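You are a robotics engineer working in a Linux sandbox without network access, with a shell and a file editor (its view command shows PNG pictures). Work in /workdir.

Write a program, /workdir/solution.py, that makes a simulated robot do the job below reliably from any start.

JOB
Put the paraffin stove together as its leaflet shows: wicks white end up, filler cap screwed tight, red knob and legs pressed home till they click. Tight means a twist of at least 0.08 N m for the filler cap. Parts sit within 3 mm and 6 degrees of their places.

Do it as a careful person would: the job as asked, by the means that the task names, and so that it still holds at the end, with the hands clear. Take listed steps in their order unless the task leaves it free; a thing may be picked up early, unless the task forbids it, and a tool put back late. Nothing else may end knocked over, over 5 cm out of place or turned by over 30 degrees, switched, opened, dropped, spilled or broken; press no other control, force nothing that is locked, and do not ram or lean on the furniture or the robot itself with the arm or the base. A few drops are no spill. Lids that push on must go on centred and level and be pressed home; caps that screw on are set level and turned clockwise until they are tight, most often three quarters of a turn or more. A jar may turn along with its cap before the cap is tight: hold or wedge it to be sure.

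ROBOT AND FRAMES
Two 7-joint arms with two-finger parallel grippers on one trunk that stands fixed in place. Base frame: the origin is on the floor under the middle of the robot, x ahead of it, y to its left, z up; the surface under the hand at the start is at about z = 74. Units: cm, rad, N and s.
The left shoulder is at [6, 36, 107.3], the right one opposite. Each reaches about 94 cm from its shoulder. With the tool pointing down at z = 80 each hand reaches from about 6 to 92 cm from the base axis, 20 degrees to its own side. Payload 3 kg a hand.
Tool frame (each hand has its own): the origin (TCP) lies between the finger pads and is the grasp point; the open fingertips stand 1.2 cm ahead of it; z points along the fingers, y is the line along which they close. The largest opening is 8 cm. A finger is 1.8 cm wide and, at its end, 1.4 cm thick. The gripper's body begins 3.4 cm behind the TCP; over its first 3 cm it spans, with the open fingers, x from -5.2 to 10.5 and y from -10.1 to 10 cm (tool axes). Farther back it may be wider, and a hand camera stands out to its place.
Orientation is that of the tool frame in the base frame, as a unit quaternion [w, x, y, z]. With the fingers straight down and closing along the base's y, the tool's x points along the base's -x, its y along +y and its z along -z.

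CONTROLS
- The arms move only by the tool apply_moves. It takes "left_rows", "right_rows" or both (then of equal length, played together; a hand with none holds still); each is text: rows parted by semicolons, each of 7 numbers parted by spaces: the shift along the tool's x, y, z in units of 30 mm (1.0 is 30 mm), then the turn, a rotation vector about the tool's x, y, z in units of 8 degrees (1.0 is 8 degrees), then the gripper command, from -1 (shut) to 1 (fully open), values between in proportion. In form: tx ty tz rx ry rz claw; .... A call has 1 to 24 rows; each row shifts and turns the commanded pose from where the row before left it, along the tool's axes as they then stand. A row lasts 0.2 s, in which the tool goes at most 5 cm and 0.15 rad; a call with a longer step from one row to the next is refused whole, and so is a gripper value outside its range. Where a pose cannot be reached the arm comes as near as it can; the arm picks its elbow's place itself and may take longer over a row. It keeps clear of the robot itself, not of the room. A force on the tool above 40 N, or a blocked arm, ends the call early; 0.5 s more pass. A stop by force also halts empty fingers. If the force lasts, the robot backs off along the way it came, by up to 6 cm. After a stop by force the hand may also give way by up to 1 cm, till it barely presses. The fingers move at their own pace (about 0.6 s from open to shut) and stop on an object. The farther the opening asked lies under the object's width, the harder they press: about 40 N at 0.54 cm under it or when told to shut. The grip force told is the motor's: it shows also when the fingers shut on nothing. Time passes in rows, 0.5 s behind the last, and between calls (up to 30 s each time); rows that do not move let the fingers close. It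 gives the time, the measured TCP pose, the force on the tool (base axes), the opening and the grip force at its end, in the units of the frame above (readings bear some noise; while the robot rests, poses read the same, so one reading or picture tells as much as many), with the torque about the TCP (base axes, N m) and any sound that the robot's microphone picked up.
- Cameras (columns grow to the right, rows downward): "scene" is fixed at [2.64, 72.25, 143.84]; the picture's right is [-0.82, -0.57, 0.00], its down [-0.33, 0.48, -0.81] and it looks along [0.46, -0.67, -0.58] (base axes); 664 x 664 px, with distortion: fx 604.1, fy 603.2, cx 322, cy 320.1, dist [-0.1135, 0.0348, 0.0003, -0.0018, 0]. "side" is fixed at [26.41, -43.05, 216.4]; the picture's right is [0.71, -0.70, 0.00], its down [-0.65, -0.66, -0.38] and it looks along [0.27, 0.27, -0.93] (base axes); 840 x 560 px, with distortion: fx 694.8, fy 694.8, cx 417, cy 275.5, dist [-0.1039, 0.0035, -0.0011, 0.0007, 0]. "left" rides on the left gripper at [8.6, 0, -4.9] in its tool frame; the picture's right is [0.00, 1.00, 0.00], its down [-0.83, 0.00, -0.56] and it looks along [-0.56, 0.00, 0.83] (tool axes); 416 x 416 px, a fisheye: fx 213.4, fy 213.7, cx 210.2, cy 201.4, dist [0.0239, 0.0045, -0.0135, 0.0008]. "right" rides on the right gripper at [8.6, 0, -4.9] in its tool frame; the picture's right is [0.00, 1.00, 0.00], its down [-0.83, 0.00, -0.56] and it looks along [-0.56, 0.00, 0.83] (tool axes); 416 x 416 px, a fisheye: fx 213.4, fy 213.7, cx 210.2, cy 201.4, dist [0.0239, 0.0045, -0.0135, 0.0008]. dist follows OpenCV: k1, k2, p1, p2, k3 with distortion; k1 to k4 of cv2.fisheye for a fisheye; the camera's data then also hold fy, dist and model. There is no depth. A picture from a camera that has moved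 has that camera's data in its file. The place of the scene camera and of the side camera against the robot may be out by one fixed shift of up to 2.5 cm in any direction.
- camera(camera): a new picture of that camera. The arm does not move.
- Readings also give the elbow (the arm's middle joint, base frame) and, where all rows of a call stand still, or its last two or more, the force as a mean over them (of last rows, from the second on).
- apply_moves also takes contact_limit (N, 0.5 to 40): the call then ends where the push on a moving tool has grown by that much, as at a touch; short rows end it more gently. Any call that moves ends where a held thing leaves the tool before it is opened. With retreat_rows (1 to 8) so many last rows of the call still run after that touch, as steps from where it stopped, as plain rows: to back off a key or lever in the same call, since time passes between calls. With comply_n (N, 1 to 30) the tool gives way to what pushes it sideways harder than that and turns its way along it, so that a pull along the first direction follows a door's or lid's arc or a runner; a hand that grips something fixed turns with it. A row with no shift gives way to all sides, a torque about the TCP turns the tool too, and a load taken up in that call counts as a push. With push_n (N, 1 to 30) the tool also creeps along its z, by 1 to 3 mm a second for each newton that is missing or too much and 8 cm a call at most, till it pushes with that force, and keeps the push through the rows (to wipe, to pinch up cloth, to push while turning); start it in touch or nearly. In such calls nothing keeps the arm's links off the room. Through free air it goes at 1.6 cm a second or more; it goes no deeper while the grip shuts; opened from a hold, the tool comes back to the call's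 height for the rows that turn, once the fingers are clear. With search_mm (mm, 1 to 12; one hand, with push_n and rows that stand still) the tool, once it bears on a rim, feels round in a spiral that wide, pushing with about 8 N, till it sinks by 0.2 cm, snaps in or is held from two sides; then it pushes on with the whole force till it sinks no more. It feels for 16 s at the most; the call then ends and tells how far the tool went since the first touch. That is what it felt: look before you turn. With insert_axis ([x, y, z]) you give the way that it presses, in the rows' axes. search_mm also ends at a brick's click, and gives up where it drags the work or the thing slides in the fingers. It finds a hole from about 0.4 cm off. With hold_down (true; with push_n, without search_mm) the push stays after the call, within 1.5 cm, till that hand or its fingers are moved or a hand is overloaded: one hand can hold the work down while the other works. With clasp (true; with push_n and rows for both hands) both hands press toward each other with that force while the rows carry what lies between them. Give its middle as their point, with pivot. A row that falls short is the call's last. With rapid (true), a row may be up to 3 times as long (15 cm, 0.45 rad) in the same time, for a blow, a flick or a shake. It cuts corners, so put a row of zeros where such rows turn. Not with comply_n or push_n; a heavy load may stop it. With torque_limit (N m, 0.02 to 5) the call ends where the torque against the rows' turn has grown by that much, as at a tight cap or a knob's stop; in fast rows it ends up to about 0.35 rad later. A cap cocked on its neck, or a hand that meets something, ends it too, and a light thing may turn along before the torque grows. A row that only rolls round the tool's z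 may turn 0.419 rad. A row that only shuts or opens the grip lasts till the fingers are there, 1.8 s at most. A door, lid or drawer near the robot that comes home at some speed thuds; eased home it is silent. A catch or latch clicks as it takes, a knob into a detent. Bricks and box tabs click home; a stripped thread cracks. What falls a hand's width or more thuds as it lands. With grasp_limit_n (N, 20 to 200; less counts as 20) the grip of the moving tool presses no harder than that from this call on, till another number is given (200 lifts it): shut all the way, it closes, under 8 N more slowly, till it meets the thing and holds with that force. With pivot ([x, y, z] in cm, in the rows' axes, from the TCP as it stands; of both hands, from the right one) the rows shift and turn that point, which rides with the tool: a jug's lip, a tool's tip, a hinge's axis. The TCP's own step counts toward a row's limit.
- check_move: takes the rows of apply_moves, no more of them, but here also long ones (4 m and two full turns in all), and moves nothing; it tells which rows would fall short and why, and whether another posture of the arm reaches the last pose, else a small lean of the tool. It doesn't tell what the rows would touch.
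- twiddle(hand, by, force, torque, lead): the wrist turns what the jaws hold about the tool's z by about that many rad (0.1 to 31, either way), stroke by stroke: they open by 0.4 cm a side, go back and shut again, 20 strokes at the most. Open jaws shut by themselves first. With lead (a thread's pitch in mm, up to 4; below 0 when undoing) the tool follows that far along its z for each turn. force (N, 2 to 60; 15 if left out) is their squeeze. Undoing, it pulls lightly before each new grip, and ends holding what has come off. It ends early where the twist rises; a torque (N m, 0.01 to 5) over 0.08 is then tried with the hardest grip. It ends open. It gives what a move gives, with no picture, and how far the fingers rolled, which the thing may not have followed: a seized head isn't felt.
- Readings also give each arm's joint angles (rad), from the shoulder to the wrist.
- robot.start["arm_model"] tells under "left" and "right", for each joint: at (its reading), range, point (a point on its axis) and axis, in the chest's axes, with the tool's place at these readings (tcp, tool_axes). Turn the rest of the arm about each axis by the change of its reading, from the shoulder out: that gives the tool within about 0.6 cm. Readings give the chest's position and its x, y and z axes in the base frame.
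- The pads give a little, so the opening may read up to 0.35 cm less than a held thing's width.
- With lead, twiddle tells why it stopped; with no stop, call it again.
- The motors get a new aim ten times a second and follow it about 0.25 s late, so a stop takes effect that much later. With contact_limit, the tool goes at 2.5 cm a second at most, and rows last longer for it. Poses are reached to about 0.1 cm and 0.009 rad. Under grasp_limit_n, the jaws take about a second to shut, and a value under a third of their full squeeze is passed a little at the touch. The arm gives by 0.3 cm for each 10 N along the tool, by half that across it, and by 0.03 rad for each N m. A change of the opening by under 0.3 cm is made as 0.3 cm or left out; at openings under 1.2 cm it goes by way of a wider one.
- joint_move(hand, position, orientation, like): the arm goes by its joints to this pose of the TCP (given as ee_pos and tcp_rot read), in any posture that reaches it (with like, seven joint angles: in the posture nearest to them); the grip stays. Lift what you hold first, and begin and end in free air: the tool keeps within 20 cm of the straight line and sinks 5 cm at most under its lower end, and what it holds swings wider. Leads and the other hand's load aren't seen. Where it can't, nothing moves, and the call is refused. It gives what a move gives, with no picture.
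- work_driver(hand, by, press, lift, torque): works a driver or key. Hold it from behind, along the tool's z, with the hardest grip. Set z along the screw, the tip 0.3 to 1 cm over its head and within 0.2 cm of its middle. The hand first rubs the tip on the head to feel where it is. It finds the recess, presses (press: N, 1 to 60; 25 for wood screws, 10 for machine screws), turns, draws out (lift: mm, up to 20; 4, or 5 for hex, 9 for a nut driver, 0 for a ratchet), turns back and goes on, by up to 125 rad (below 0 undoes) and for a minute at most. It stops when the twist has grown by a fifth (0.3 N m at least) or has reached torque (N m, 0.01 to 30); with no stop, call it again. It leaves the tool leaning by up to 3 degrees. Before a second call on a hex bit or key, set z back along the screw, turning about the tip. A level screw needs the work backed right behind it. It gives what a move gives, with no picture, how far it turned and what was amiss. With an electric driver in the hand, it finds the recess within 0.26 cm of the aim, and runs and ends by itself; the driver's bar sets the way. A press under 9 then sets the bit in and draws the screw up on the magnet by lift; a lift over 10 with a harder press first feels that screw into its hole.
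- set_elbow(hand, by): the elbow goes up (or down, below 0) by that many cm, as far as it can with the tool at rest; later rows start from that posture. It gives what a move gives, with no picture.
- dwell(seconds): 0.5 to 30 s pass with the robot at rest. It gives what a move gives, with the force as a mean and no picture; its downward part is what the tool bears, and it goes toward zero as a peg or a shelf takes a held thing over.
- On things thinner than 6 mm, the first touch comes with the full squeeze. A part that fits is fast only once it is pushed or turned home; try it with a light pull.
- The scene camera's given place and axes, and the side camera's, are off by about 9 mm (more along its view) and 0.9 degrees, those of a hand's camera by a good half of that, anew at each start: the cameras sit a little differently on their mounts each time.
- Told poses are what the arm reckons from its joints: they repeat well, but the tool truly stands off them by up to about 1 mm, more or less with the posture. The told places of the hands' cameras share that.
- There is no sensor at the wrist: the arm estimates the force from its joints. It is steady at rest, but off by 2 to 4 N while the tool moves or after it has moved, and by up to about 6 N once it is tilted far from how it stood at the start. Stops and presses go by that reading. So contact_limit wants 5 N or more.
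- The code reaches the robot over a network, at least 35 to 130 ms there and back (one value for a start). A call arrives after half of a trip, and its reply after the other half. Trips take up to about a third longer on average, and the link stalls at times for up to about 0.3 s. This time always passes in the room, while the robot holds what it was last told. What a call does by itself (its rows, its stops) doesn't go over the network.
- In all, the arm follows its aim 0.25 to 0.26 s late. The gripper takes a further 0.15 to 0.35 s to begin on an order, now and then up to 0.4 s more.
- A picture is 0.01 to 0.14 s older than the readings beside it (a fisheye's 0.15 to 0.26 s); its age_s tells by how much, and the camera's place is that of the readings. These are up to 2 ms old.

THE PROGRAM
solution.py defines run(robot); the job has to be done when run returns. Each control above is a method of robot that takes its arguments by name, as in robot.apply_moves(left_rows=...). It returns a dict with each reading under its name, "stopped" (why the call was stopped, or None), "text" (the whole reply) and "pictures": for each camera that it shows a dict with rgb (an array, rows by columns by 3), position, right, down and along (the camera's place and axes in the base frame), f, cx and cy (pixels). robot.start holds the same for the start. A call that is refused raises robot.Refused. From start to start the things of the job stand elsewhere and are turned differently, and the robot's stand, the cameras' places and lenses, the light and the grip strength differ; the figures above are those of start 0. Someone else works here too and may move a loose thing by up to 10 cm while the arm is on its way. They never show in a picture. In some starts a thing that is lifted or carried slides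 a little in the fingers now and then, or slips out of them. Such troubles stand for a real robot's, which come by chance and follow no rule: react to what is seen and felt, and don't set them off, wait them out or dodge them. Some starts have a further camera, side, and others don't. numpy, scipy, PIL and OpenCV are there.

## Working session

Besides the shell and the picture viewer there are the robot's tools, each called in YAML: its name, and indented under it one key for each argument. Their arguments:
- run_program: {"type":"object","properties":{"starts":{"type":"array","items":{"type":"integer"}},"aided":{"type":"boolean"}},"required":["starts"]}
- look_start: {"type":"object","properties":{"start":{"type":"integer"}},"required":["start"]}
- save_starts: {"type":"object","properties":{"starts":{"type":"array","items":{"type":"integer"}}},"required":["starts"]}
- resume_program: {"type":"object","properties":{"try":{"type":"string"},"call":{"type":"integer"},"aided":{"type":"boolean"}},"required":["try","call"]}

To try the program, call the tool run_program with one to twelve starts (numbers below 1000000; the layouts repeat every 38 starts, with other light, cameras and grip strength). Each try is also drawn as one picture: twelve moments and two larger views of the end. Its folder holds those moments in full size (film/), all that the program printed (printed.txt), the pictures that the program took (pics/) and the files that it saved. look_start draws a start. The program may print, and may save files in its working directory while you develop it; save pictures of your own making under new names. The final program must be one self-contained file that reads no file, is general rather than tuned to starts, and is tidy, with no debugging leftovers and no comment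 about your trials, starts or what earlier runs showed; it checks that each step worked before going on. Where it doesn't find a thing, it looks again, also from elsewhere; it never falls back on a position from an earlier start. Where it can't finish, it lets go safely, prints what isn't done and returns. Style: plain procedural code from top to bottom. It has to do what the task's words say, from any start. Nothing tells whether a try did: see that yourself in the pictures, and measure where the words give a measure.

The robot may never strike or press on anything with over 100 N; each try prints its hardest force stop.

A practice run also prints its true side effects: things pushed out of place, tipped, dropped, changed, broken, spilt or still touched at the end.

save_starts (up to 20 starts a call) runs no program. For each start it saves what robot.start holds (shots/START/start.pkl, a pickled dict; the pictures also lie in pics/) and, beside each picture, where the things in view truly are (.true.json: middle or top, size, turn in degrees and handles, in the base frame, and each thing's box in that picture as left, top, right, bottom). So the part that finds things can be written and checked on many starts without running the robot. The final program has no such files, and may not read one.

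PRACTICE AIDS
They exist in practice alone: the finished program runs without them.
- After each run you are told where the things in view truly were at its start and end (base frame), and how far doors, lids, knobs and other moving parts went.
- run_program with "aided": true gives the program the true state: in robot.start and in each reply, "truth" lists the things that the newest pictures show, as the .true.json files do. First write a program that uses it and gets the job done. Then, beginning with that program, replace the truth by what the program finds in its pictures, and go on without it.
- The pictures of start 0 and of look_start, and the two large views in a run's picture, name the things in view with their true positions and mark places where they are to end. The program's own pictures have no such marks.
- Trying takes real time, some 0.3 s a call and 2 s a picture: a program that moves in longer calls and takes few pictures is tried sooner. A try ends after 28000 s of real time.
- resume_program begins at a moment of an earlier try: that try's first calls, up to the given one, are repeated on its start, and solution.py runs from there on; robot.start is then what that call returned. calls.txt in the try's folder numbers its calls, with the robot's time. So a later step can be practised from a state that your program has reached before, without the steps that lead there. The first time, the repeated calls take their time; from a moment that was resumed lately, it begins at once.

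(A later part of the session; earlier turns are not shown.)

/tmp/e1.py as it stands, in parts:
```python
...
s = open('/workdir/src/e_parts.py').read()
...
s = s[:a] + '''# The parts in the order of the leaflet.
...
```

run_program:
  starts: [1001,1002,1003,1004,1005,1006,1007,1008,1009,1010,1011,1012]

```text
start 1001: the program ran to its end; ended at 2375 s after 1090 calls; force stops 0; side effects: none; picture: runs/049_start1001/film.png
truly, at the start (base frame, cm): stove tank middle [44.9, 10.4, 79.1], turned -90.0 degrees; wick middle [35.8, -7.1, 77.5], turned -90.0 degrees; wick middle [35.8, -11.1, 77.5], turned -90.0 degrees; wick middle [35.8, -15.1, 77.5], turned -90.0 degrees; wick middle [35.7, -19.1, 77.5], turned -90.0 degrees; wick middle [40.8, -7.1, 77.5], turned -90.0 degrees; wick middle [40.8, -11.1, 77.5], turned -90.0 degrees; wick middle [40.8, -15.1, 77.5], turned -90.0 degrees; heat shield middle [61.8, -32.3, 79.5], turned -48.0 degrees; wick middle [40.7, -19.1, 77.5], turned -90.0 degrees; inner flame sleeve middle [40.5, -25.1, 79.5], turned 162.0 degrees; outer flame sleeve middle [50.3, -11.5, 79.3], turned 23.0 degrees; pan support middle [60.1, 46.3, 76.5], turned 106.0 degrees; stove leg middle [36.6, 43.9, 81.5], turned -90.0 degrees; stove leg middle [36.5, 38.4, 81.5], turned -90.0 degrees; filler cap middle [35.6, 27.0, 76.1], turned -120.0 degrees
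truly, at the end (base frame, cm): stove tank middle [44.9, 10.3, 79.1], turned -91.0 degrees; wick middle [48.5, 8.8, 83.9], turned -41.0 degrees; wick middle [46.5, 13.9, 83.9], turned -30.0 degrees; wick middle [41.3, 11.9, 83.9], turned -72.0 degrees; wick middle [43.4, 6.7, 83.9], turned -21.0 degrees; wick middle [46.3, 6.7, 83.9], turned -147.0 degrees; wick middle [48.5, 11.8, 83.9], turned -14.0 degrees; wick middle [43.4, 13.9, 83.9], turned -3.0 degrees; heat shield middle [44.9, 10.3, 86.3], turned -6.0 degrees; wick middle [41.3, 8.9, 83.9], turned -64.0 degrees; inner flame sleeve middle [45.0, 10.3, 85.9], turned -169.0 degrees; outer flame sleeve middle [45.0, 10.4, 85.7], turned 57.0 degrees; pan support middle [60.1, 46.3, 76.5], turned 106.0 degrees; stove leg middle [44.0, 23.6, 75.8], turned 74.0 degrees; stove leg middle [49.4, 2.3, 86.7], turned -114.0 degrees; filler cap middle [38.3, 2.6, 81.3], turned -133.0 degrees
Trying again: stopped in row 4 (right hand): the held thing left the tool; the commanded pose is now the measured one
Trying again: stopped in row 10 (left hand): the held thing left the tool; the commanded pose is now the measured one
Trying again: there is no way to take the leg
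Trying again: there is no way to take the leg
Trying again: there is no way to take the leg
Trying again: there is no way to take the leg
Trying again: there is no way to take the leg
Trying again: there is no way to take the leg
Stopped: too many tries have failed
Not done: leg, pan support

start 1002: the program ran to its end; ended at 1345 s after 632 calls; force stops 0; side effects: none; picture: runs/049_start1002/film.png
truly, at the start (base frame, cm): stove tank middle [61.0, 3.2, 79.1], turned -90.0 degrees; wick middle [52.2, -14.4, 77.5], turned -90.0 degrees; wick middle [52.2, -18.4, 77.5], turned -90.0 degrees; wick middle [52.2, -22.4, 77.5], turned -90.0 degrees; wick middle [52.3, -26.4, 77.5], turned -90.0 degrees; wick middle [57.2, -14.4, 77.5], turned -90.0 degrees; wick middle [57.2, -18.4, 77.5], turned -90.0 degrees; wick middle [57.2, -22.4, 77.5], turned -90.0 degrees; heat shield middle [77.4, -32.5, 80.0], turned -114.0 degrees; wick middle [57.3, -26.4, 77.5], turned -90.0 degrees; inner flame sleeve middle [58.7, -36.5, 79.5], turned -172.0 degrees; outer flame sleeve middle [74.7, -15.2, 79.3], turned -90.0 degrees; pan support middle [68.8, 29.4, 76.6], turned -13.0 degrees; stove leg middle [52.3, 36.6, 81.5], turned -90.0 degrees; stove leg middle [52.3, 31.1, 81.5], turned -90.0 degrees; filler cap middle [62.5, 47.7, 75.5], turned -1.0 degrees
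truly, at the end (base frame, cm): stove tank middle [61.1, 3.1, 79.1], turned -90.0 degrees; wick middle [64.6, 1.6, 83.9], turned -78.0 degrees; wick middle [62.5, 6.7, 83.9], turned -62.0 degrees; wick middle [57.4, 4.5, 83.9], turned -66.0 degrees; wick middle [59.6, -0.5, 83.9], turned -24.0 degrees; wick middle [62.6, -0.5, 83.9], turned -76.0 degrees; wick middle [64.7, 4.6, 83.9], turned -75.0 degrees; wick middle [59.6, 6.7, 83.9], turned -106.0 degrees; heat shield middle [61.0, 3.1, 86.3], turned -87.0 degrees; wick middle [57.5, 1.6, 83.9], turned -64.0 degrees; inner flame sleeve middle [61.1, 3.1, 85.9], turned -134.0 degrees; outer flame sleeve middle [61.1, 3.1, 85.7], turned -86.0 degrees; pan support middle [61.1, 3.1, 92.9], turned -90.0 degrees; stove leg middle [65.6, 11.1, 86.7], turned -146.0 degrees; stove leg middle [65.7, -4.8, 86.7], turned -113.0 degrees; filler cap middle [54.5, -4.8, 81.4], turned 79.0 degrees
The stove is put together.

start 1003: the program ran to its end; ended at 1357 s after 662 calls; force stops 0; side effects: none; picture: runs/049_start1003/film.png
truly, at the start (base frame, cm): stove tank middle [67.9, 6.5, 79.1], turned -88.0 degrees; wick middle [59.6, -11.4, 77.5], turned -88.0 degrees; wick middle [59.8, -15.4, 77.5], turned -88.0 degrees; wick middle [59.9, -19.4, 77.5], turned -88.0 degrees; wick middle [60.1, -23.4, 77.5], turned -88.0 degrees; wick middle [64.6, -11.2, 77.5], turned -88.0 degrees; wick middle [64.8, -15.2, 77.5], turned -88.0 degrees; wick middle [64.9, -19.2, 77.5], turned -88.0 degrees; heat shield middle [84.0, -27.4, 80.0], turned -91.0 degrees; wick middle [65.1, -23.2, 77.5], turned -88.0 degrees; inner flame sleeve middle [60.3, -35.3, 79.5], turned -22.0 degrees; outer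 flame sleeve middle [82.1, -11.5, 79.3], turned -88.0 degrees; pan support middle [80.0, 34.2, 76.6], turned -85.0 degrees; stove leg middle [58.0, 39.6, 81.5], turned -88.0 degrees; stove leg middle [58.2, 34.1, 81.5], turned -88.0 degrees; filler cap middle [52.2, 39.1, 75.5], turned -84.0 degrees
truly, at the end (base frame, cm): stove tank middle [67.9, 6.4, 79.1], turned -88.0 degrees; wick middle [71.5, 5.1, 83.9], turned -32.0 degrees; wick middle [69.2, 10.1, 83.9], turned -78.0 degrees; wick middle [64.2, 7.8, 83.9], turned -74.0 degrees; wick middle [66.5, 2.8, 83.9], turned 7.0 degrees; wick middle [69.5, 2.9, 83.9], turned -72.0 degrees; wick middle [71.4, 8.1, 83.9], turned -107.0 degrees; wick middle [66.2, 10.0, 83.9], turned -110.0 degrees; heat shield middle [67.8, 6.4, 86.3], turned -78.0 degrees; wick middle [64.3, 4.8, 83.9], turned -40.0 degrees; inner flame sleeve middle [67.9, 6.4, 85.9], turned 11.0 degrees; outer flame sleeve middle [67.9, 6.4, 85.7], turned -82.0 degrees; pan support middle [67.9, 6.4, 92.9], turned -88.0 degrees; stove leg middle [72.1, 14.6, 86.7], turned -144.0 degrees; stove leg middle [72.8, -1.3, 86.7], turned -118.0 degrees; filler cap middle [61.6, -1.6, 81.4], turned 151.0 degrees
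Trying again: the leg has slipped out of the fingers
Trying again: stopped in row 4 (left hand): the held thing left the tool; the commanded pose is now the measured one
The stove is put together.

start 1004: the program ran to its end; ended at 1219 s after 582 calls; force stops 0; side effects: none; picture: runs/049_start1004/film.png
truly, at the start (base frame, cm): stove tank middle [50.6, -3.2, 79.1], turned -93.0 degrees; wick middle [40.6, -20.2, 77.5], turned -93.0 degrees; wick middle [40.4, -24.2, 77.5], turned -93.0 degrees; wick middle [40.2, -28.2, 77.5], turned -93.0 degrees; wick middle [40.0, -32.2, 77.5], turned -93.0 degrees; wick middle [45.6, -20.5, 77.5], turned -93.0 degrees; wick middle [45.4, -24.4, 77.5], turned -93.0 degrees; wick middle [45.2, -28.4, 77.5], turned -93.0 degrees; heat shield middle [64.0, -44.5, 79.7], turned 30.0 degrees; wick middle [45.0, -32.4, 77.5], turned -93.0 degrees; inner flame sleeve middle [46.6, -41.1, 79.5], turned 117.0 degrees; outer flame sleeve middle [63.1, -22.4, 79.3], turned -93.0 degrees; pan support middle [64.3, 30.0, 76.6], turned -68.0 degrees; stove leg middle [43.9, 30.7, 81.5], turned -93.0 degrees; stove leg middle [43.6, 25.2, 81.5], turned -93.0 degrees; filler cap middle [54.4, 12.4, 76.1], turned -47.0 degrees
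truly, at the end (base frame, cm): stove tank middle [50.5, -3.2, 79.1], turned -93.0 degrees; wick middle [54.1, -4.9, 83.9], turned -37.0 degrees; wick middle [52.2, 0.3, 83.9], turned -60.0 degrees; wick middle [47.0, -1.5, 83.9], turned -82.0 degrees; wick middle [48.8, -6.7, 83.9], turned -28.0 degrees; wick middle [51.8, -6.9, 83.9], turned -81.0 degrees; wick middle [54.2, -1.9, 83.9], turned -78.0 degrees; wick middle [49.3, 0.5, 83.9], turned -28.0 degrees; heat shield middle [50.5, -3.2, 86.3], turned 62.0 degrees; wick middle [46.9, -4.5, 83.9], turned -61.0 degrees; inner flame sleeve middle [50.6, -3.2, 85.9], turned 161.0 degrees; outer flame sleeve middle [50.6, -3.2, 85.7], turned -80.0 degrees; pan support middle [50.5, -3.2, 93.0], turned -93.0 degrees; stove leg middle [55.6, 4.5, 86.7], turned -156.0 degrees; stove leg middle [54.7, -11.4, 86.7], turned -108.0 degrees; filler cap middle [43.5, -10.6, 81.3], turned -40.0 degrees
The stove is put together.

start 1005: the program ran to its end; ended at 1326 s after 625 calls; force stops 0; side effects: none; picture: runs/049_start1005/film.png
truly, at the start (base frame, cm): stove tank middle [74.2, -7.5, 79.1], turned 90.0 degrees; wick middle [57.9, -26.8, 77.5], turned -89.0 degrees; wick middle [58.0, -30.8, 77.5], turned -89.0 degrees; wick middle [58.0, -34.8, 77.5], turned -89.0 degrees; wick middle [58.1, -38.8, 77.5], turned -89.0 degrees; wick middle [62.9, -26.7, 77.5], turned -89.0 degrees; wick middle [63.0, -30.7, 77.5], turned -89.0 degrees; wick middle [63.0, -34.7, 77.5], turned -89.0 degrees; heat shield middle [78.1, -50.3, 79.9], turned 98.0 degrees; wick middle [63.1, -38.7, 77.5], turned -89.0 degrees; inner flame sleeve middle [69.8, -34.2, 79.5], turned 34.0 degrees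; outer flame sleeve middle [84.5, -31.1, 79.3], turned -57.0 degrees; pan support middle [77.0, 22.9, 76.6], turned -178.0 degrees; stove leg middle [57.5, 24.2, 81.5], turned -89.0 degrees; stove leg middle [57.6, 18.7, 81.5], turned -89.0 degrees; filler cap middle [57.9, 14.7, 76.1], turned 23.0 degrees
truly, at the end (base frame, cm): stove tank middle [71.5, -4.8, 79.1], turned 98.0 degrees; wick middle [67.8, -3.8, 83.9], turned -46.0 degrees; wick middle [75.3, -5.9, 83.9], turned -68.0 degrees; wick middle [72.5, -1.1, 83.9], turned -128.0 degrees; wick middle [69.6, -1.5, 83.9], turned -92.0 degrees; wick middle [68.1, -6.8, 83.9], turned -88.0 degrees; heat shield middle [71.5, -4.9, 86.3], turned 132.0 degrees; wick middle [74.9, -2.9, 83.9], turned -102.0 degrees; inner flame sleeve middle [71.6, -4.9, 85.9], turned 43.0 degrees; outer flame sleeve middle [71.5, -4.9, 85.7], turned -39.0 degrees; pan support middle [71.5, -4.8, 92.9], turned 98.0 degrees; stove leg middle [68.0, -13.4, 86.7], turned -79.0 degrees; stove leg middle [65.9, 2.4, 86.7], turned -80.0 degrees; filler cap middle [77.0, 3.8, 81.4], turned -83.0 degrees; stove leg middle [80.6, -3.6, 86.7], turned -130.0 degrees; red knob middle [79.0, -11.7, 81.8], turned -103.0 degrees
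The stove is put together.

start 1006: the program ran to its end; ended at 1326 s after 630 calls; force stops 0; side effects: none; picture: runs/049_start1006/film.png
truly, at the start (base frame, cm): stove tank middle [58.4, -1.7, 79.1], turned -93.0 degrees; wick middle [48.5, -18.7, 77.5], turned -93.0 degrees; wick middle [48.3, -22.7, 77.5], turned -93.0 degrees; wick middle [48.1, -26.7, 77.5], turned -93.0 degrees; wick middle [47.9, -30.7, 77.5], turned -93.0 degrees; wick middle [53.5, -19.0, 77.5], turned -93.0 degrees; wick middle [53.3, -23.0, 77.5], turned -93.0 degrees; wick middle [53.1, -27.0, 77.5], turned -93.0 degrees; heat shield middle [69.6, -42.6, 80.0], turned 132.0 degrees; wick middle [52.9, -31.0, 77.5], turned -93.0 degrees; inner flame sleeve middle [54.8, -37.5, 79.5], turned 6.0 degrees; outer flame sleeve middle [70.9, -20.9, 79.3], turned -93.0 degrees; pan support middle [71.0, 35.3, 76.6], turned 26.0 degrees; stove leg middle [51.7, 32.2, 81.5], turned -93.0 degrees; stove leg middle [51.4, 26.7, 81.5], turned -93.0 degrees; filler cap middle [47.1, 27.6, 76.1], turned -100.0 degrees
truly, at the end (base frame, cm): stove tank middle [58.4, -1.7, 79.1], turned -93.0 degrees; wick middle [61.9, -3.4, 83.9], turned -85.0 degrees; wick middle [60.1, 1.8, 83.9], turned -46.0 degrees; wick middle [54.9, 0.0, 83.9], turned -83.0 degrees; wick middle [59.7, -5.4, 83.9], turned -87.0 degrees; wick middle [62.1, -0.4, 83.9], turned -78.0 degrees; wick middle [57.1, 2.0, 83.9], turned -97.0 degrees; heat shield middle [58.4, -1.7, 86.3], turned 164.0 degrees; wick middle [54.7, -3.0, 83.9], turned -70.0 degrees; inner flame sleeve middle [58.5, -1.7, 85.9], turned 58.0 degrees; outer flame sleeve middle [58.5, -1.7, 85.7], turned -73.0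 degrees; pan support middle [58.4, -1.7, 92.9], turned 27.0 degrees; stove leg middle [63.5, 6.0, 86.7], turned -155.0 degrees; stove leg middle [62.5, -10.0, 86.7], turned -110.0 degrees; filler cap middle [51.4, -9.2, 81.4], turned -22.0 degrees; stove leg middle [49.2, -1.2, 86.7], turned -62.0 degrees
The stove is put together.

start 1007: the program ran to its end; ended at 2022 s after 924 calls; force stops 0; side effects: none; picture: runs/049_start1007/film.png
truly, at the start (base frame, cm): stove tank middle [52.6, 1.9, 79.1], turned -91.0 degrees; wick middle [43.4, -15.5, 77.5], turned -91.0 degrees; wick middle [43.4, -19.5, 77.5], turned -91.0 degrees; wick middle [43.3, -23.5, 77.5], turned -91.0 degrees; wick middle [43.3, -27.5, 77.5], turned -91.0 degrees; wick middle [48.4, -15.6, 77.5], turned -91.0 degrees; wick middle [48.4, -19.6, 77.5], turned -91.0 degrees; wick middle [48.3, -23.6, 77.5], turned -91.0 degrees; heat shield middle [65.0, -35.8, 80.0], turned 74.0 degrees; wick middle [48.3, -27.6, 77.5], turned -91.0 degrees; inner flame sleeve middle [47.9, -48.1, 76.8], turned 178.0 degrees; outer flame sleeve middle [65.9, -16.8, 79.3], turned -91.0 degrees; pan support middle [65.0, 32.1, 76.6], turned 30.0 degrees; stove leg middle [44.5, 35.5, 81.5], turned -91.0 degrees; stove leg middle [44.4, 30.0, 81.5], turned -91.0 degrees; filler cap middle [45.3, 46.6, 74.9], turned 180.0 degrees
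truly, at the end (base frame, cm): stove tank middle [52.6, 1.8, 79.1], turned -91.0 degrees; wick middle [56.1, 0.3, 83.9], turned -109.0 degrees; wick middle [54.1, 5.4, 83.9], turned -64.0 degrees; wick middle [49.0, 3.4, 83.9], turned -75.0 degrees; wick middle [51.0, -1.8, 83.9], turned -28.0 degrees; wick middle [54.0, -1.8, 83.9], turned -83.0 degrees; wick middle [56.2, 3.3, 83.9], turned -70.0 degrees; wick middle [51.1, 5.4, 83.9], turned -29.0 degrees; heat shield middle [52.5, 1.8, 86.3], turned 98.0 degrees; wick middle [48.9, 0.4, 83.9], turned -34.0 degrees; inner flame sleeve middle [52.6, 1.8, 85.9], turned 108.0 degrees; outer flame sleeve middle [52.6, 1.9, 85.7], turned -77.0 degrees; pan support middle [52.6, 1.8, 92.9], turned 29.0 degrees; stove leg middle [57.3, 9.7, 86.7], turned -153.0 degrees; stove leg middle [57.1, -6.2, 86.7], turned -113.0 degrees; filler cap middle [45.9, -5.9, 81.4], turned 13.0 degrees
Trying again: stopped in row 7 (left hand): the held thing left the tool; the commanded pose is now the measured one
Trying again: the inner sleeve does not go into its place
The stove is put together.

start 1008: the program ran to its end; ended at 1233 s after 614 calls; force stops 0; side effects: none; picture: runs/049_start1008/film.png
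truly, at the start (base frame, cm): stove tank middle [65.5, -10.6, 79.1], turned -93.0 degrees; wick middle [55.5, -27.5, 77.5], turned -93.0 degrees; wick middle [55.3, -31.5, 77.5], turned -93.0 degrees; wick middle [55.1, -35.5, 77.5], turned -93.0 degrees; wick middle [54.9, -39.5, 77.5], turned -93.0 degrees; wick middle [60.5, -27.8, 77.5], turned -93.0 degrees; wick middle [60.3, -31.8, 77.5], turned -93.0 degrees; wick middle [60.1, -35.8, 77.5], turned -93.0 degrees; heat shield middle [77.9, -47.7, 80.0], turned -13.0 degrees; wick middle [59.9, -39.8, 77.5], turned -93.0 degrees; inner flame sleeve middle [52.2, -48.6, 79.5], turned -152.0 degrees; outer flame sleeve middle [86.1, -25.8, 79.1], turned 104.0 degrees; pan support middle [77.5, 19.8, 76.6], turned -76.0 degrees; stove leg middle [58.9, 23.3, 81.5], turned -93.0 degrees; stove leg middle [58.6, 17.9, 81.5], turned -93.0 degrees; filler cap middle [52.5, 10.0, 75.6], turned 176.0 degrees
truly, at the end (base frame, cm): stove tank middle [65.5, -10.6, 79.1], turned -93.0 degrees; wick middle [69.1, -12.3, 83.9], turned -86.0 degrees; wick middle [67.2, -7.1, 83.9], turned -60.0 degrees; wick middle [62.0, -8.9, 83.9], turned -63.0 degrees; wick middle [63.8, -14.1, 83.9], turned 21.0 degrees; wick middle [66.8, -14.3, 83.9], turned -76.0 degrees; wick middle [69.2, -9.3, 83.9], turned -71.0 degrees; wick middle [64.2, -6.9, 83.9], turned -99.0 degrees; heat shield middle [65.5, -10.6, 86.3], turned 11.0 degrees; wick middle [61.8, -11.9, 83.9], turned -36.0 degrees; inner flame sleeve middle [65.6, -10.6, 85.9], turned -119.0 degrees; outer flame sleeve middle [65.6, -10.6, 85.7], turned 137.0 degrees; pan support middle [65.5, -10.6, 92.9], turned -93.0 degrees; stove leg middle [70.6, -2.9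, 86.7], turned -151.0 degrees; stove leg middle [69.7, -18.8, 86.7], turned -81.0 degrees; filler cap middle [58.5, -18.0, 81.4], turned -163.0 degrees
The stove is put together.

start 1009: the program ran to its end; ended at 1170 s after 569 calls; force stops 0; side effects: none; picture: runs/049_start1009/film.png
truly, at the start (base frame, cm): stove tank middle [59.6, 1.0, 79.1], turned -90.0 degrees; wick middle [50.7, -16.6, 77.5], turned -90.0 degrees; wick middle [50.7, -20.6, 77.5], turned -90.0 degrees; wick middle [50.8, -24.6, 77.5], turned -90.0 degrees; wick middle [50.8, -28.6, 77.5], turned -90.0 degrees; wick middle [55.7, -16.6, 77.5], turned -90.0 degrees; wick middle [55.7, -20.6, 77.5], turned -90.0 degrees; wick middle [55.8, -24.6, 77.5], turned -90.0 degrees; heat shield middle [76.5, -34.2, 80.0], turned -66.0 degrees; wick middle [55.8, -28.6, 77.5], turned -90.0 degrees; inner flame sleeve middle [51.0, -41.8, 79.5], turned 38.0 degrees; outer flame sleeve middle [81.7, -16.4, 79.0], turned -93.0 degrees; pan support middle [67.3, 41.0, 76.6], turned 110.0 degrees; stove leg middle [50.8, 34.4, 81.5], turned -90.0 degrees; stove leg middle [50.9, 28.9, 81.5], turned -90.0 degrees; filler cap middle [49.8, 47.2, 74.9], turned 108.0 degrees
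truly, at the end (base frame, cm): stove tank middle [59.7, 0.9, 79.1], turned -89.0 degrees; wick middle [63.3, -0.5, 83.9], turned -79.0 degrees; wick middle [61.1, 4.6, 83.9], turned -65.0 degrees; wick middle [56.1, 2.4, 83.9], turned -71.0 degrees; wick middle [58.2, -2.7, 83.9], turned -4.0 degrees; wick middle [61.2, -2.7, 83.9], turned -72.0 degrees; wick middle [63.3, 2.5, 83.9], turned -72.0 degrees; wick middle [58.2, 4.5, 83.9], turned -110.0 degrees; heat shield middle [59.6, 0.9, 86.3], turned -44.0 degrees; wick middle [56.1, -0.6, 83.9], turned -51.0 degrees; inner flame sleeve middle [59.7, 1.0, 85.9], turned 81.0 degrees; outer flame sleeve middle [59.7, 0.9, 85.7], turned -113.0 degrees; pan support middle [59.7, 0.9, 92.9], turned 31.0 degrees; stove leg middle [64.2, 9.0, 86.7], turned -143.0 degrees; stove leg middle [64.4, -7.0, 86.7], turned -107.0 degrees; filler cap middle [53.2, -7.0, 81.3], turned 80.0 degrees
The stove is put together.

start 1010: the program ran to its end; ended at 1226 s after 594 calls; force stops 0; side effects: none; picture: runs/049_start1010/film.png
truly, at the start (base frame, cm): stove tank middle [62.1, 14.8, 79.1], turned 174.0 degrees; wick middle [41.3, -5.1, 77.5], turned -94.0 degrees; wick middle [41.0, -9.1, 77.5], turned -94.0 degrees; wick middle [40.7, -13.1, 77.5], turned -94.0 degrees; wick middle [40.5, -17.1, 77.5], turned -94.0 degrees; wick middle [46.3, -5.5, 77.5], turned -94.0 degrees; wick middle [46.0, -9.5, 77.5], turned -94.0 degrees; wick middle [45.7, -13.4, 77.5], turned -94.0 degrees; heat shield middle [66.2, -30.2, 79.6], turned 9.0 degrees; wick middle [45.4, -17.4, 77.5], turned -94.0 degrees; inner flame sleeve middle [42.5, -30.6, 79.5], turned -110.0 degrees; outer flame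 sleeve middle [58.7, -7.2, 79.3], turned 135.0 degrees; pan support middle [68.8, 45.9, 76.6], turned -105.0 degrees; stove leg middle [45.5, 45.7, 81.5], turned -94.0 degrees; stove leg middle [45.1, 40.2, 81.5], turned -94.0 degrees; filler cap middle [38.9, 9.2, 76.1], turned -91.0 degrees
truly, at the end (base frame, cm): stove tank middle [62.1, 14.7, 79.1], turned 174.0 degrees; wick middle [60.3, 11.3, 83.9], turned -48.0 degrees; wick middle [65.6, 12.9, 83.9], turned -91.0 degrees; wick middle [64.0, 18.2, 83.9], turned -64.0 degrees; wick middle [58.7, 16.6, 83.9], turned -90.0 degrees; wick middle [58.4, 13.6, 83.9], turned -112.0 degrees; wick middle [63.3, 11.0, 83.9], turned -16.0 degrees; wick middle [65.9, 15.9, 83.9], turned -49.0 degrees; heat shield middle [62.1, 14.7, 86.3], turned 40.0 degrees; wick middle [61.0, 18.5, 83.9], turned -37.0 degrees; inner flame sleeve middle [62.2, 14.7, 85.9], turned -76.0 degrees; outer flame sleeve middle [62.2, 14.7, 85.7], turned 143.0 degrees; pan support middle [62.1, 14.8, 92.9], turned 174.0 degrees; stove leg middle [69.6, 9.4, 86.7], turned -86.0 degrees; stove leg middle [53.8, 11.0, 86.7], turned 173.0 degrees; filler cap middle [55.0, 22.1, 81.4], turned -74.0 degrees
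The stove is put together.

start 1011: the program ran to its end; ended at 1290 s after 612 calls; force stops 0; side effects: none; picture: runs/049_start1011/film.png
truly, at the start (base frame, cm): stove tank middle [67.7, -1.8, 79.1], turned 84.0 degrees; wick middle [55.7, -22.3, 77.5], turned -87.0 degrees; wick middle [55.9, -26.3, 77.5], turned -87.0 degrees; wick middle [56.2, -30.3, 77.5], turned -87.0 degrees; wick middle [56.4, -34.3, 77.5], turned -87.0 degrees; wick middle [60.7, -22.0, 77.5], turned -87.0 degrees; wick middle [60.9, -26.0, 77.5], turned -87.0 degrees; wick middle [61.1, -30.0, 77.5], turned -87.0 degrees; heat shield middle [78.9, -45.4, 80.0], turned -175.0 degrees; wick middle [61.4, -34.0, 77.5], turned -87.0 degrees; inner flame sleeve middle [63.6, -53.8, 76.8], turned -174.0 degrees; outer flame sleeve middle [71.5, -27.1, 79.3], turned 18.0 degrees; pan support middle [71.9, 34.9, 76.6], turned -150.0 degrees; stove leg middle [53.2, 28.6, 81.5], turned -87.0 degrees; stove leg middle [53.5, 23.2, 81.5], turned -87.0 degrees; filler cap middle [70.7, 16.9, 76.1], turned -40.0 degrees
truly, at the end (base frame, cm): stove tank middle [67.8, -1.7, 79.1], turned 84.0 degrees; wick middle [64.4, 0.1, 83.9], turned -47.0 degrees; wick middle [65.9, -5.2, 83.9], turned -51.0 degrees; wick middle [71.2, -3.6, 83.9], turned -69.0 degrees; wick middle [69.6, 1.7, 83.9], turned -2.0 degrees; wick middle [66.7, 2.0, 83.9], turned 14.0 degrees; wick middle [68.9, -5.5, 83.9], turned -112.0 degrees; heat shield middle [67.7, -1.8, 86.3], turned -149.0 degrees; wick middle [71.5, -0.6, 83.9], turned -59.0 degrees; inner flame sleeve middle [67.8, -1.7, 85.9], turned 34.0 degrees; outer flame sleeve middle [67.8, -1.8, 85.7], turned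 32.0 degrees; pan support middle [67.8, -1.8, 93.0], turned -156.0 degrees; stove leg middle [62.4, -9.2, 86.7], turned -153.0 degrees; stove leg middle [64.0, 6.7, 86.7], turned -102.0 degrees; filler cap middle [75.1, 5.3, 81.3], turned -84.0 degrees; stove leg middle [76.9, -2.7, 86.7], turned -24.0 degrees
The stove is put together.

start 1012: the program ran to its end; ended at 1158 s after 566 calls; force stops 0; side effects: none; picture: runs/049_start1012/film.png
truly, at the start (base frame, cm): stove tank middle [66.0, 2.9, 79.1], turned -93.0 degrees; wick middle [56.2, -14.2, 77.5], turned -93.0 degrees; wick middle [56.0, -18.2, 77.5], turned -93.0 degrees; wick middle [55.8, -22.2, 77.5], turned -93.0 degrees; wick middle [55.6, -26.2, 77.5], turned -93.0 degrees; wick middle [61.1, -14.4, 77.5], turned -93.0 degrees; wick middle [61.0, -18.4, 77.5], turned -93.0 degrees; wick middle [60.8, -22.4, 77.5], turned -93.0 degrees; heat shield middle [76.1, -34.5, 80.0], turned -104.0 degrees; wick middle [60.6, -26.4, 77.5], turned -93.0 degrees; inner flame sleeve middle [51.7, -33.3, 79.5], turned 120.0 degrees; outer flame sleeve middle [78.6, -16.3, 79.3], turned -93.0 degrees; pan support middle [79.9, 36.3, 76.6], turned -152.0 degrees; stove leg middle [59.1, 36.7, 81.5], turned -93.0 degrees; stove leg middle [58.8, 31.2, 81.5], turned -93.0 degrees; filler cap middle [60.6, 26.3, 76.1], turned -142.0 degrees
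truly, at the end (base frame, cm): stove tank middle [66.0, 2.8, 79.1], turned -93.0 degrees; wick middle [69.5, 1.2, 83.9], turned -87.0 degrees; wick middle [67.6, 6.4, 83.9], turned -75.0 degrees; wick middle [62.4, 4.5, 83.9], turned -53.0 degrees; wick middle [64.3, -0.7, 83.9], turned 32.0 degrees; wick middle [67.3, -0.9, 83.9], turned -85.0 degrees; wick middle [69.6, 4.2, 83.9], turned -86.0 degrees; wick middle [64.7, 6.5, 83.9], turned -123.0 degrees; heat shield middle [66.0, 2.8, 86.3], turned -79.0 degrees; wick middle [62.3, 1.5, 83.9], turned -19.0 degrees; inner flame sleeve middle [66.0, 2.8, 85.9], turned 150.0 degrees; outer flame sleeve middle [66.0, 2.8, 85.7], turned -89.0 degrees; pan support middle [66.0, 2.8, 92.9], turned 147.0 degrees; stove leg middle [71.0, 10.5, 86.7], turned -152.0 degrees; stove leg middle [70.2, -5.4, 86.7], turned -107.0 degrees; filler cap middle [59.0, -4.7, 81.3], turned 149.0 degrees
The stove is put together.
```

View /workdir/runs/049_start1001/film.png

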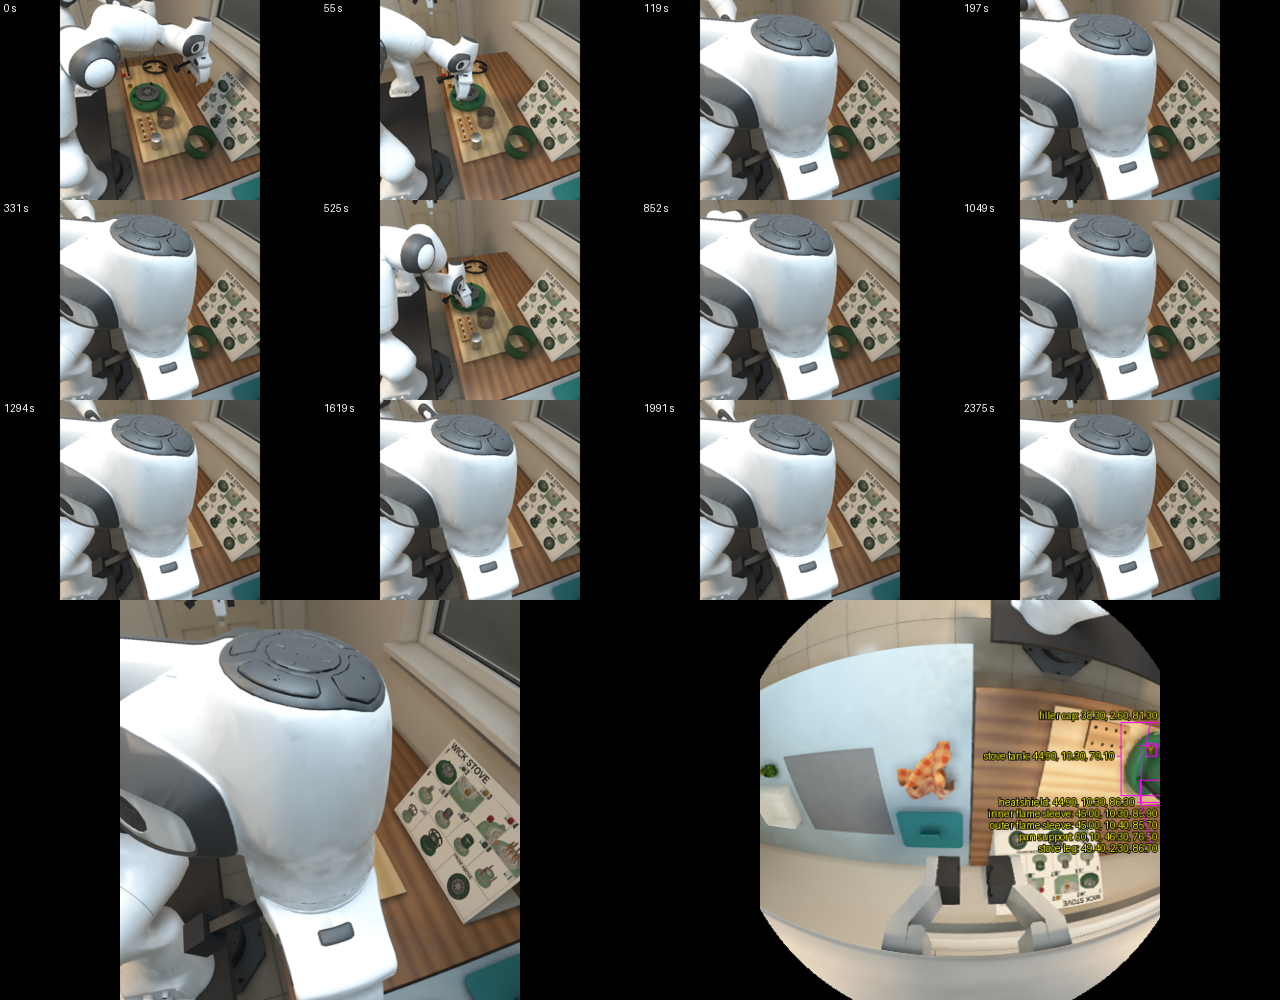

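```bash
cd /workdir; cp solution.py /tmp/final_049.py; ls runs/049_start1001 | head -20; ls runs/049_start1001/pics | wc -l; grep -n "left the tool" runs/049_start1001/calls.txt | cut -c1-200; head -c 600 runs/049_start1001/calls.txt; cat blk.py; cat dev.py | head -70; cat rs.sh
```

```text
calls.txt
film
film.png
pics
printed.txt
solution.py
626
1 2.9 s apply_moves
2 5.3 s joint_move
3 8.3 s apply_moves
4 8.3 s camera
5 11.7 s apply_moves
6 11.8 s camera
7 15.6 s apply_moves
8 15.6 s camera
9 19.2 s apply_moves
10 19.2 s camera
11 22.2 s apply_moves
12 23.5 s apply_moves
13 23.6 s camera
14 27.2 s apply_moves
15 29.6 s joint_move
16 32.7 s joint_move
17 35.7 s apply_moves
18 35.7 s camera
19 39.1 s apply_moves
20 39.2 s camera
21 43.1 s apply_moves
22 43.2 s camera
23 46.8 s apply_moves
24 47.0 s camera
25 50.0 s apply_moves
26 51.2 s apply_moves
27 51.3 s camera
28 54.5 s apply_moves
29 54.6 s camera
30 57.4 s apply_moves
31 57.4 s c# offline: how often is a dropped/moved part impossible to take?
exec(open('/workdir/dev.py').read())
import multiprocessing as mp, os
def note(*a): pass
fake_robot()
CP = {'filler cap': 0, 'red knob': 1, 'inner sleeve': 10, 'outer sleeve': 11, 'heat shield': 12, 'leg': 13, 'pan support': 16}
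def case(args):
    d, name, lying, seed = args
    cp(os.path.basename(d), CP[name]); state['tried'] = []; state['held high'] = set(); state['hand'] = 'left'
    rng = np.random.default_rng(seed * 1000 + int(d.split('start')[-1]))
    old = state['loose'][name].pop(rng.integers(len(state['loose'][name])))
    for _ in range(300):
        pt = middle_of(name, old) + flat(rng.uniform(0, 6.28)) * 10 * math.sqrt(rng.uniform())
        if ((pt - state['board'][0]) @ state['board'][1])[0] < -BOARD_HALF[0] - 4 + PARTS[name]['radius'] / 2: continue
        pose = lying_pose(name, pt, rng.uniform(0, 6.28)) if lying else (at_height(pt, level_under(pt)), spun(rng.uniform(0, 6.28)))
        r, h = PARTS[name]['radius'], PARTS[name]['height']
        pts = np.vstack([circle(UP * z, s * r, 30)[0] for z in np.linspace(0, h, 12) for s in (0.3, 0.6, 1)])
        if distances(placed(raised(pose, 0.15), pts), room()).min() > 0.02: break
    else: return args, 'skip', None
    state['loose'][name].append(pose); t = time.time()
    try: choose((name, 0), pose); return args, 'ok', pose
    except Trouble: 
        if 'clearing' in globals():
            try: return args, 'clear ' + clearing((name, 0), pose), pose
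            except Trouble: pass
        return args, 'FAIL', pose
if __name__ == '__main__':
    name, lying, n = sys.argv[1], int(sys.argv[2]), int(sys.argv[3])
    jobs = [(d, name, lying, k) for d in sorted(glob.glob('/workdir/runs/047_*')) for k in range(n)]
    t = time.time()
    with mp.Pool(os.cpu_count()) as P: R = P.map(case, jobs, 1)
    import collections
    print(name, 'lying' * lying, dict(collections.Counter(r[1] for r in R)), '%.0f s' % (time.time() - t))
    pickle.dump(R, open('/tmp/blk_%s_%d.pkl' % (name[:3], lying), 'wb'))
import pickle, glob, json, sys, time
for _f in sorted(glob.glob('/workdir/src/[a-z]_*.py')): exec(compile(open(_f).read(), _f, 'exec'))
np.set_printoptions(precision=3, suppress=True, linewidth=160)
state.update(done=set(), mount={h: np.zeros(6) for h in SIDE}, balance={h: np.ones(3, np.float32) for h in SIDE})
def load(f, setstate=False):
    s = pickle.load(open(f, 'rb'))
    h = s['hand']; q = Rotation.from_matrix(s['tool'][1]).as_quat()
    state['reading'] = {h + '_tcp_rot': [q[3], *q[:3]], h + '_ee_pos': s['tool'][0], h + '_opening': s['gap']}
    pic = dict(rgb=s['raw'], position=s['eye'], right=s['axes'][:, 0], down=s['axes'][:, 1], along=s['axes'][:, 2], f=s['focus'][0], fy=s['focus'][1], cx=s['centre'][0], cy=s['centre'][1], dist=s['lens'])
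    if setstate:
        state['mount'] = dict(s['mount']); state['done'] = set(s['done'])
        if s['tank'] is not None: state['tank'] = s['tank']
    o = make_shot(h, pic); o['raw'] = s['raw']; o['truth'] = s.get('truth'); o['name'] = f.split('/')[-1][:-4]; o['extra'] = s.get('extra'); return o
def truth(s):
    T = {}
    for f in sorted(glob.glob(f'/workdir/shots/{s % 38}/pics/*.true.json')):
        for t in json.load(open(f))['things']: T[(t['name'], tuple(t['centre']))] = t
    return list(T.values())
def draw(shot, items=(), sc=2, at=None, half=60):
    im = cv2.resize(np.ascontiguousarray(shot['raw'][:, :, ::-1]), None, fx=sc, fy=sc, interpolation=cv2.INTER_CUBIC)
    for outline, (p, R) in items:
        for c in outline((camera(shot)[0] - p) @ R):
            for u in project(shot, p + c[2] @ R.T): cv2.circle(im, tuple((((u + 0.5) * sc - 0.5) * 16).astype(int)), 12, (255, 0, 255), -1, cv2.LINE_AA, 4)
    if at is not None:
        u = project(shot, at) * sc; im = cv2.getRectSubPix(im, (int(2 * half * sc), int(2 * half * sc)), (float(u[0]), float(u[1])))
    cv2.putText(im, shot['name'], (4, 14), 0, 0.45, (0, 255, 255), 1)
    return im
def show(ims, cols, out='/workdir/pics/v.png'):
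    h = max(i.shape[0] for i in ims); w = max(i.shape[1] for i in ims)
    ims = [cv2.copyMakeBorder(i, 0, h - i.shape[0], 0, w - i.shape[1], 0) for i in ims]
    while len(ims) % cols: ims.append(np.zeros_like(ims[0]))
    cv2.imwrite(out, np.vstack([np.hstack(ims[i:i + cols]) for i in range(0, len(ims), cols)]))
def dataset(s, run='008', fresh=False):
    """per-hand calibration; returns cal+survey shots"""
    import os
    d = f'/workdir/runs/{run}_start{s}'; cache = f'/tmp/cal_{run}_{s}.pkl'
    state['mount'] = {h: np.zeros(6) for h in SIDE}; state['done'] = set(); state['tanks'] = {}
    state['balance'] = {h: np.ones(3, np.float32) for h in SIDE}
    if os.path.exists(cache) and not fresh: state.update(pickle.load(open(cache, 'rb')))
    else:
        for h in SIDE:
            cal = [load(f'{d}/cal_{h}{k}.pkl') for k in range(5)]
            c, sc = tank_middle(cal[:1]); yaw = tank_yaw(cal[:1], c)
            state['tank'], q = fit(cal, tank_outline, (at_height(c, BOARD), turn(UP * yaw)), [2, 2, 0.02, 0.001, 0.001, 0.1], (16, 12, 8, 6, 4, 3, 2, 2, 2), mount=True)
            state['tanks'][h] = state['tank']; state['q_' + h] = (round(sc, 2), round(q, 2))
            state['balance'][h] = white_balance(cal, state['tank'][0])
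        pickle.dump({k: state[k] for k in ('mount', 'tanks', 'tank', 'balance')}, open(cache, 'wb'))
    return [load(f'{d}/cal_{h}0.pkl') for h in SIDE] + [load(f'{d}/sv_{h}{k}.pkl') for h in SIDE for k in range(3)]
STARTS = (0, 4, 5, 8, 13, 14, 16, 18, 20, 23, 28)
TN = {'filler cap': 'filler cap', 'wick': 'wick', 'leg': 'stove leg', 'inner sleeve': 'inner flame sleeve', 'outer sleeve': 'outer flame sleeve', 'heat shield': 'heat shield', 'pan support': 'pan support', 'red knob': 'xx'}
FN = {'filler cap': 'cap', 'wick': 'wicks', 'leg': 'legs', 'inner sleeve': 'inner', 'outer sleeve': 'outer', 'heat shield': 'shield', 'pan support': 'pan', 'red knob': 'knob'}
def trues(s, name): return [t for t in truth(s) if t['name'] == TN[name]]
def scene(s):
    import os
    shots = dataset(s); c = f'/tmp/board_{s}.pkl'
    if not os.path.exists(c):
        state['board'], q = find_board(shots); pickle.dump((state['board'], find_leaflet(shots)[1:]), open(c, 'wb'))
    state['board'], state['leaflet'] = pickle.load(open(c, 'rb'))
    return shots
def note(*a): print(*a)
def spy(*a): pass
def cp(d, n=0):
    import os
    d = glob.glob('/workdir/runs/%s*' % d)[0]
    state.update(pickle.load(open('%s/cp_%02d.pkl' % (d, n), 'rb'))); return d
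def pic(d, n, setstate=True):
    f = glob.glob('/workdir/runs/%s*' % d)[0] + '/p%03d.pkl' % n
    s = pickle.load(open(f, 'rb'))
    if setstate: state.update(s['state'])
    o = load(f); o['name'] = 'p%d' % n; return o
#!/bin/bash
# rs.sh run_dir n : prepares a resume from checkpoint n, prints the call number
t=$(grep -E "checkpoint $2\$" /workdir/runs/$1/log.txt | tail -1 | awk '{print $1}'); echo "$1 $2" > /workdir/resume.txt
awk -v t=$t '$2<t+0.55{n=$1; l=$0} END{print l}' /workdir/runs/$1/calls.txt
```

```bash
cd /workdir; ls runs/049_start1001/pics | tail -8; python3 - <<'EOF'
import glob, cv2, numpy as np
f = sorted(glob.glob('/workdir/runs/049_start1001/pics/*left.png'), key=lambda s:int(s.split('/')[-1].split('_')[0]))
ims=[cv2.imread(x) for x in f[-3:]]
cv2.imwrite('/workdir/pics/v.png', np.hstack(ims))
EOF
```

```text
989_left.json
989_left.png
992_left.json
992_left.png
994_left.json
994_left.png
997_left.json
997_left.png
```

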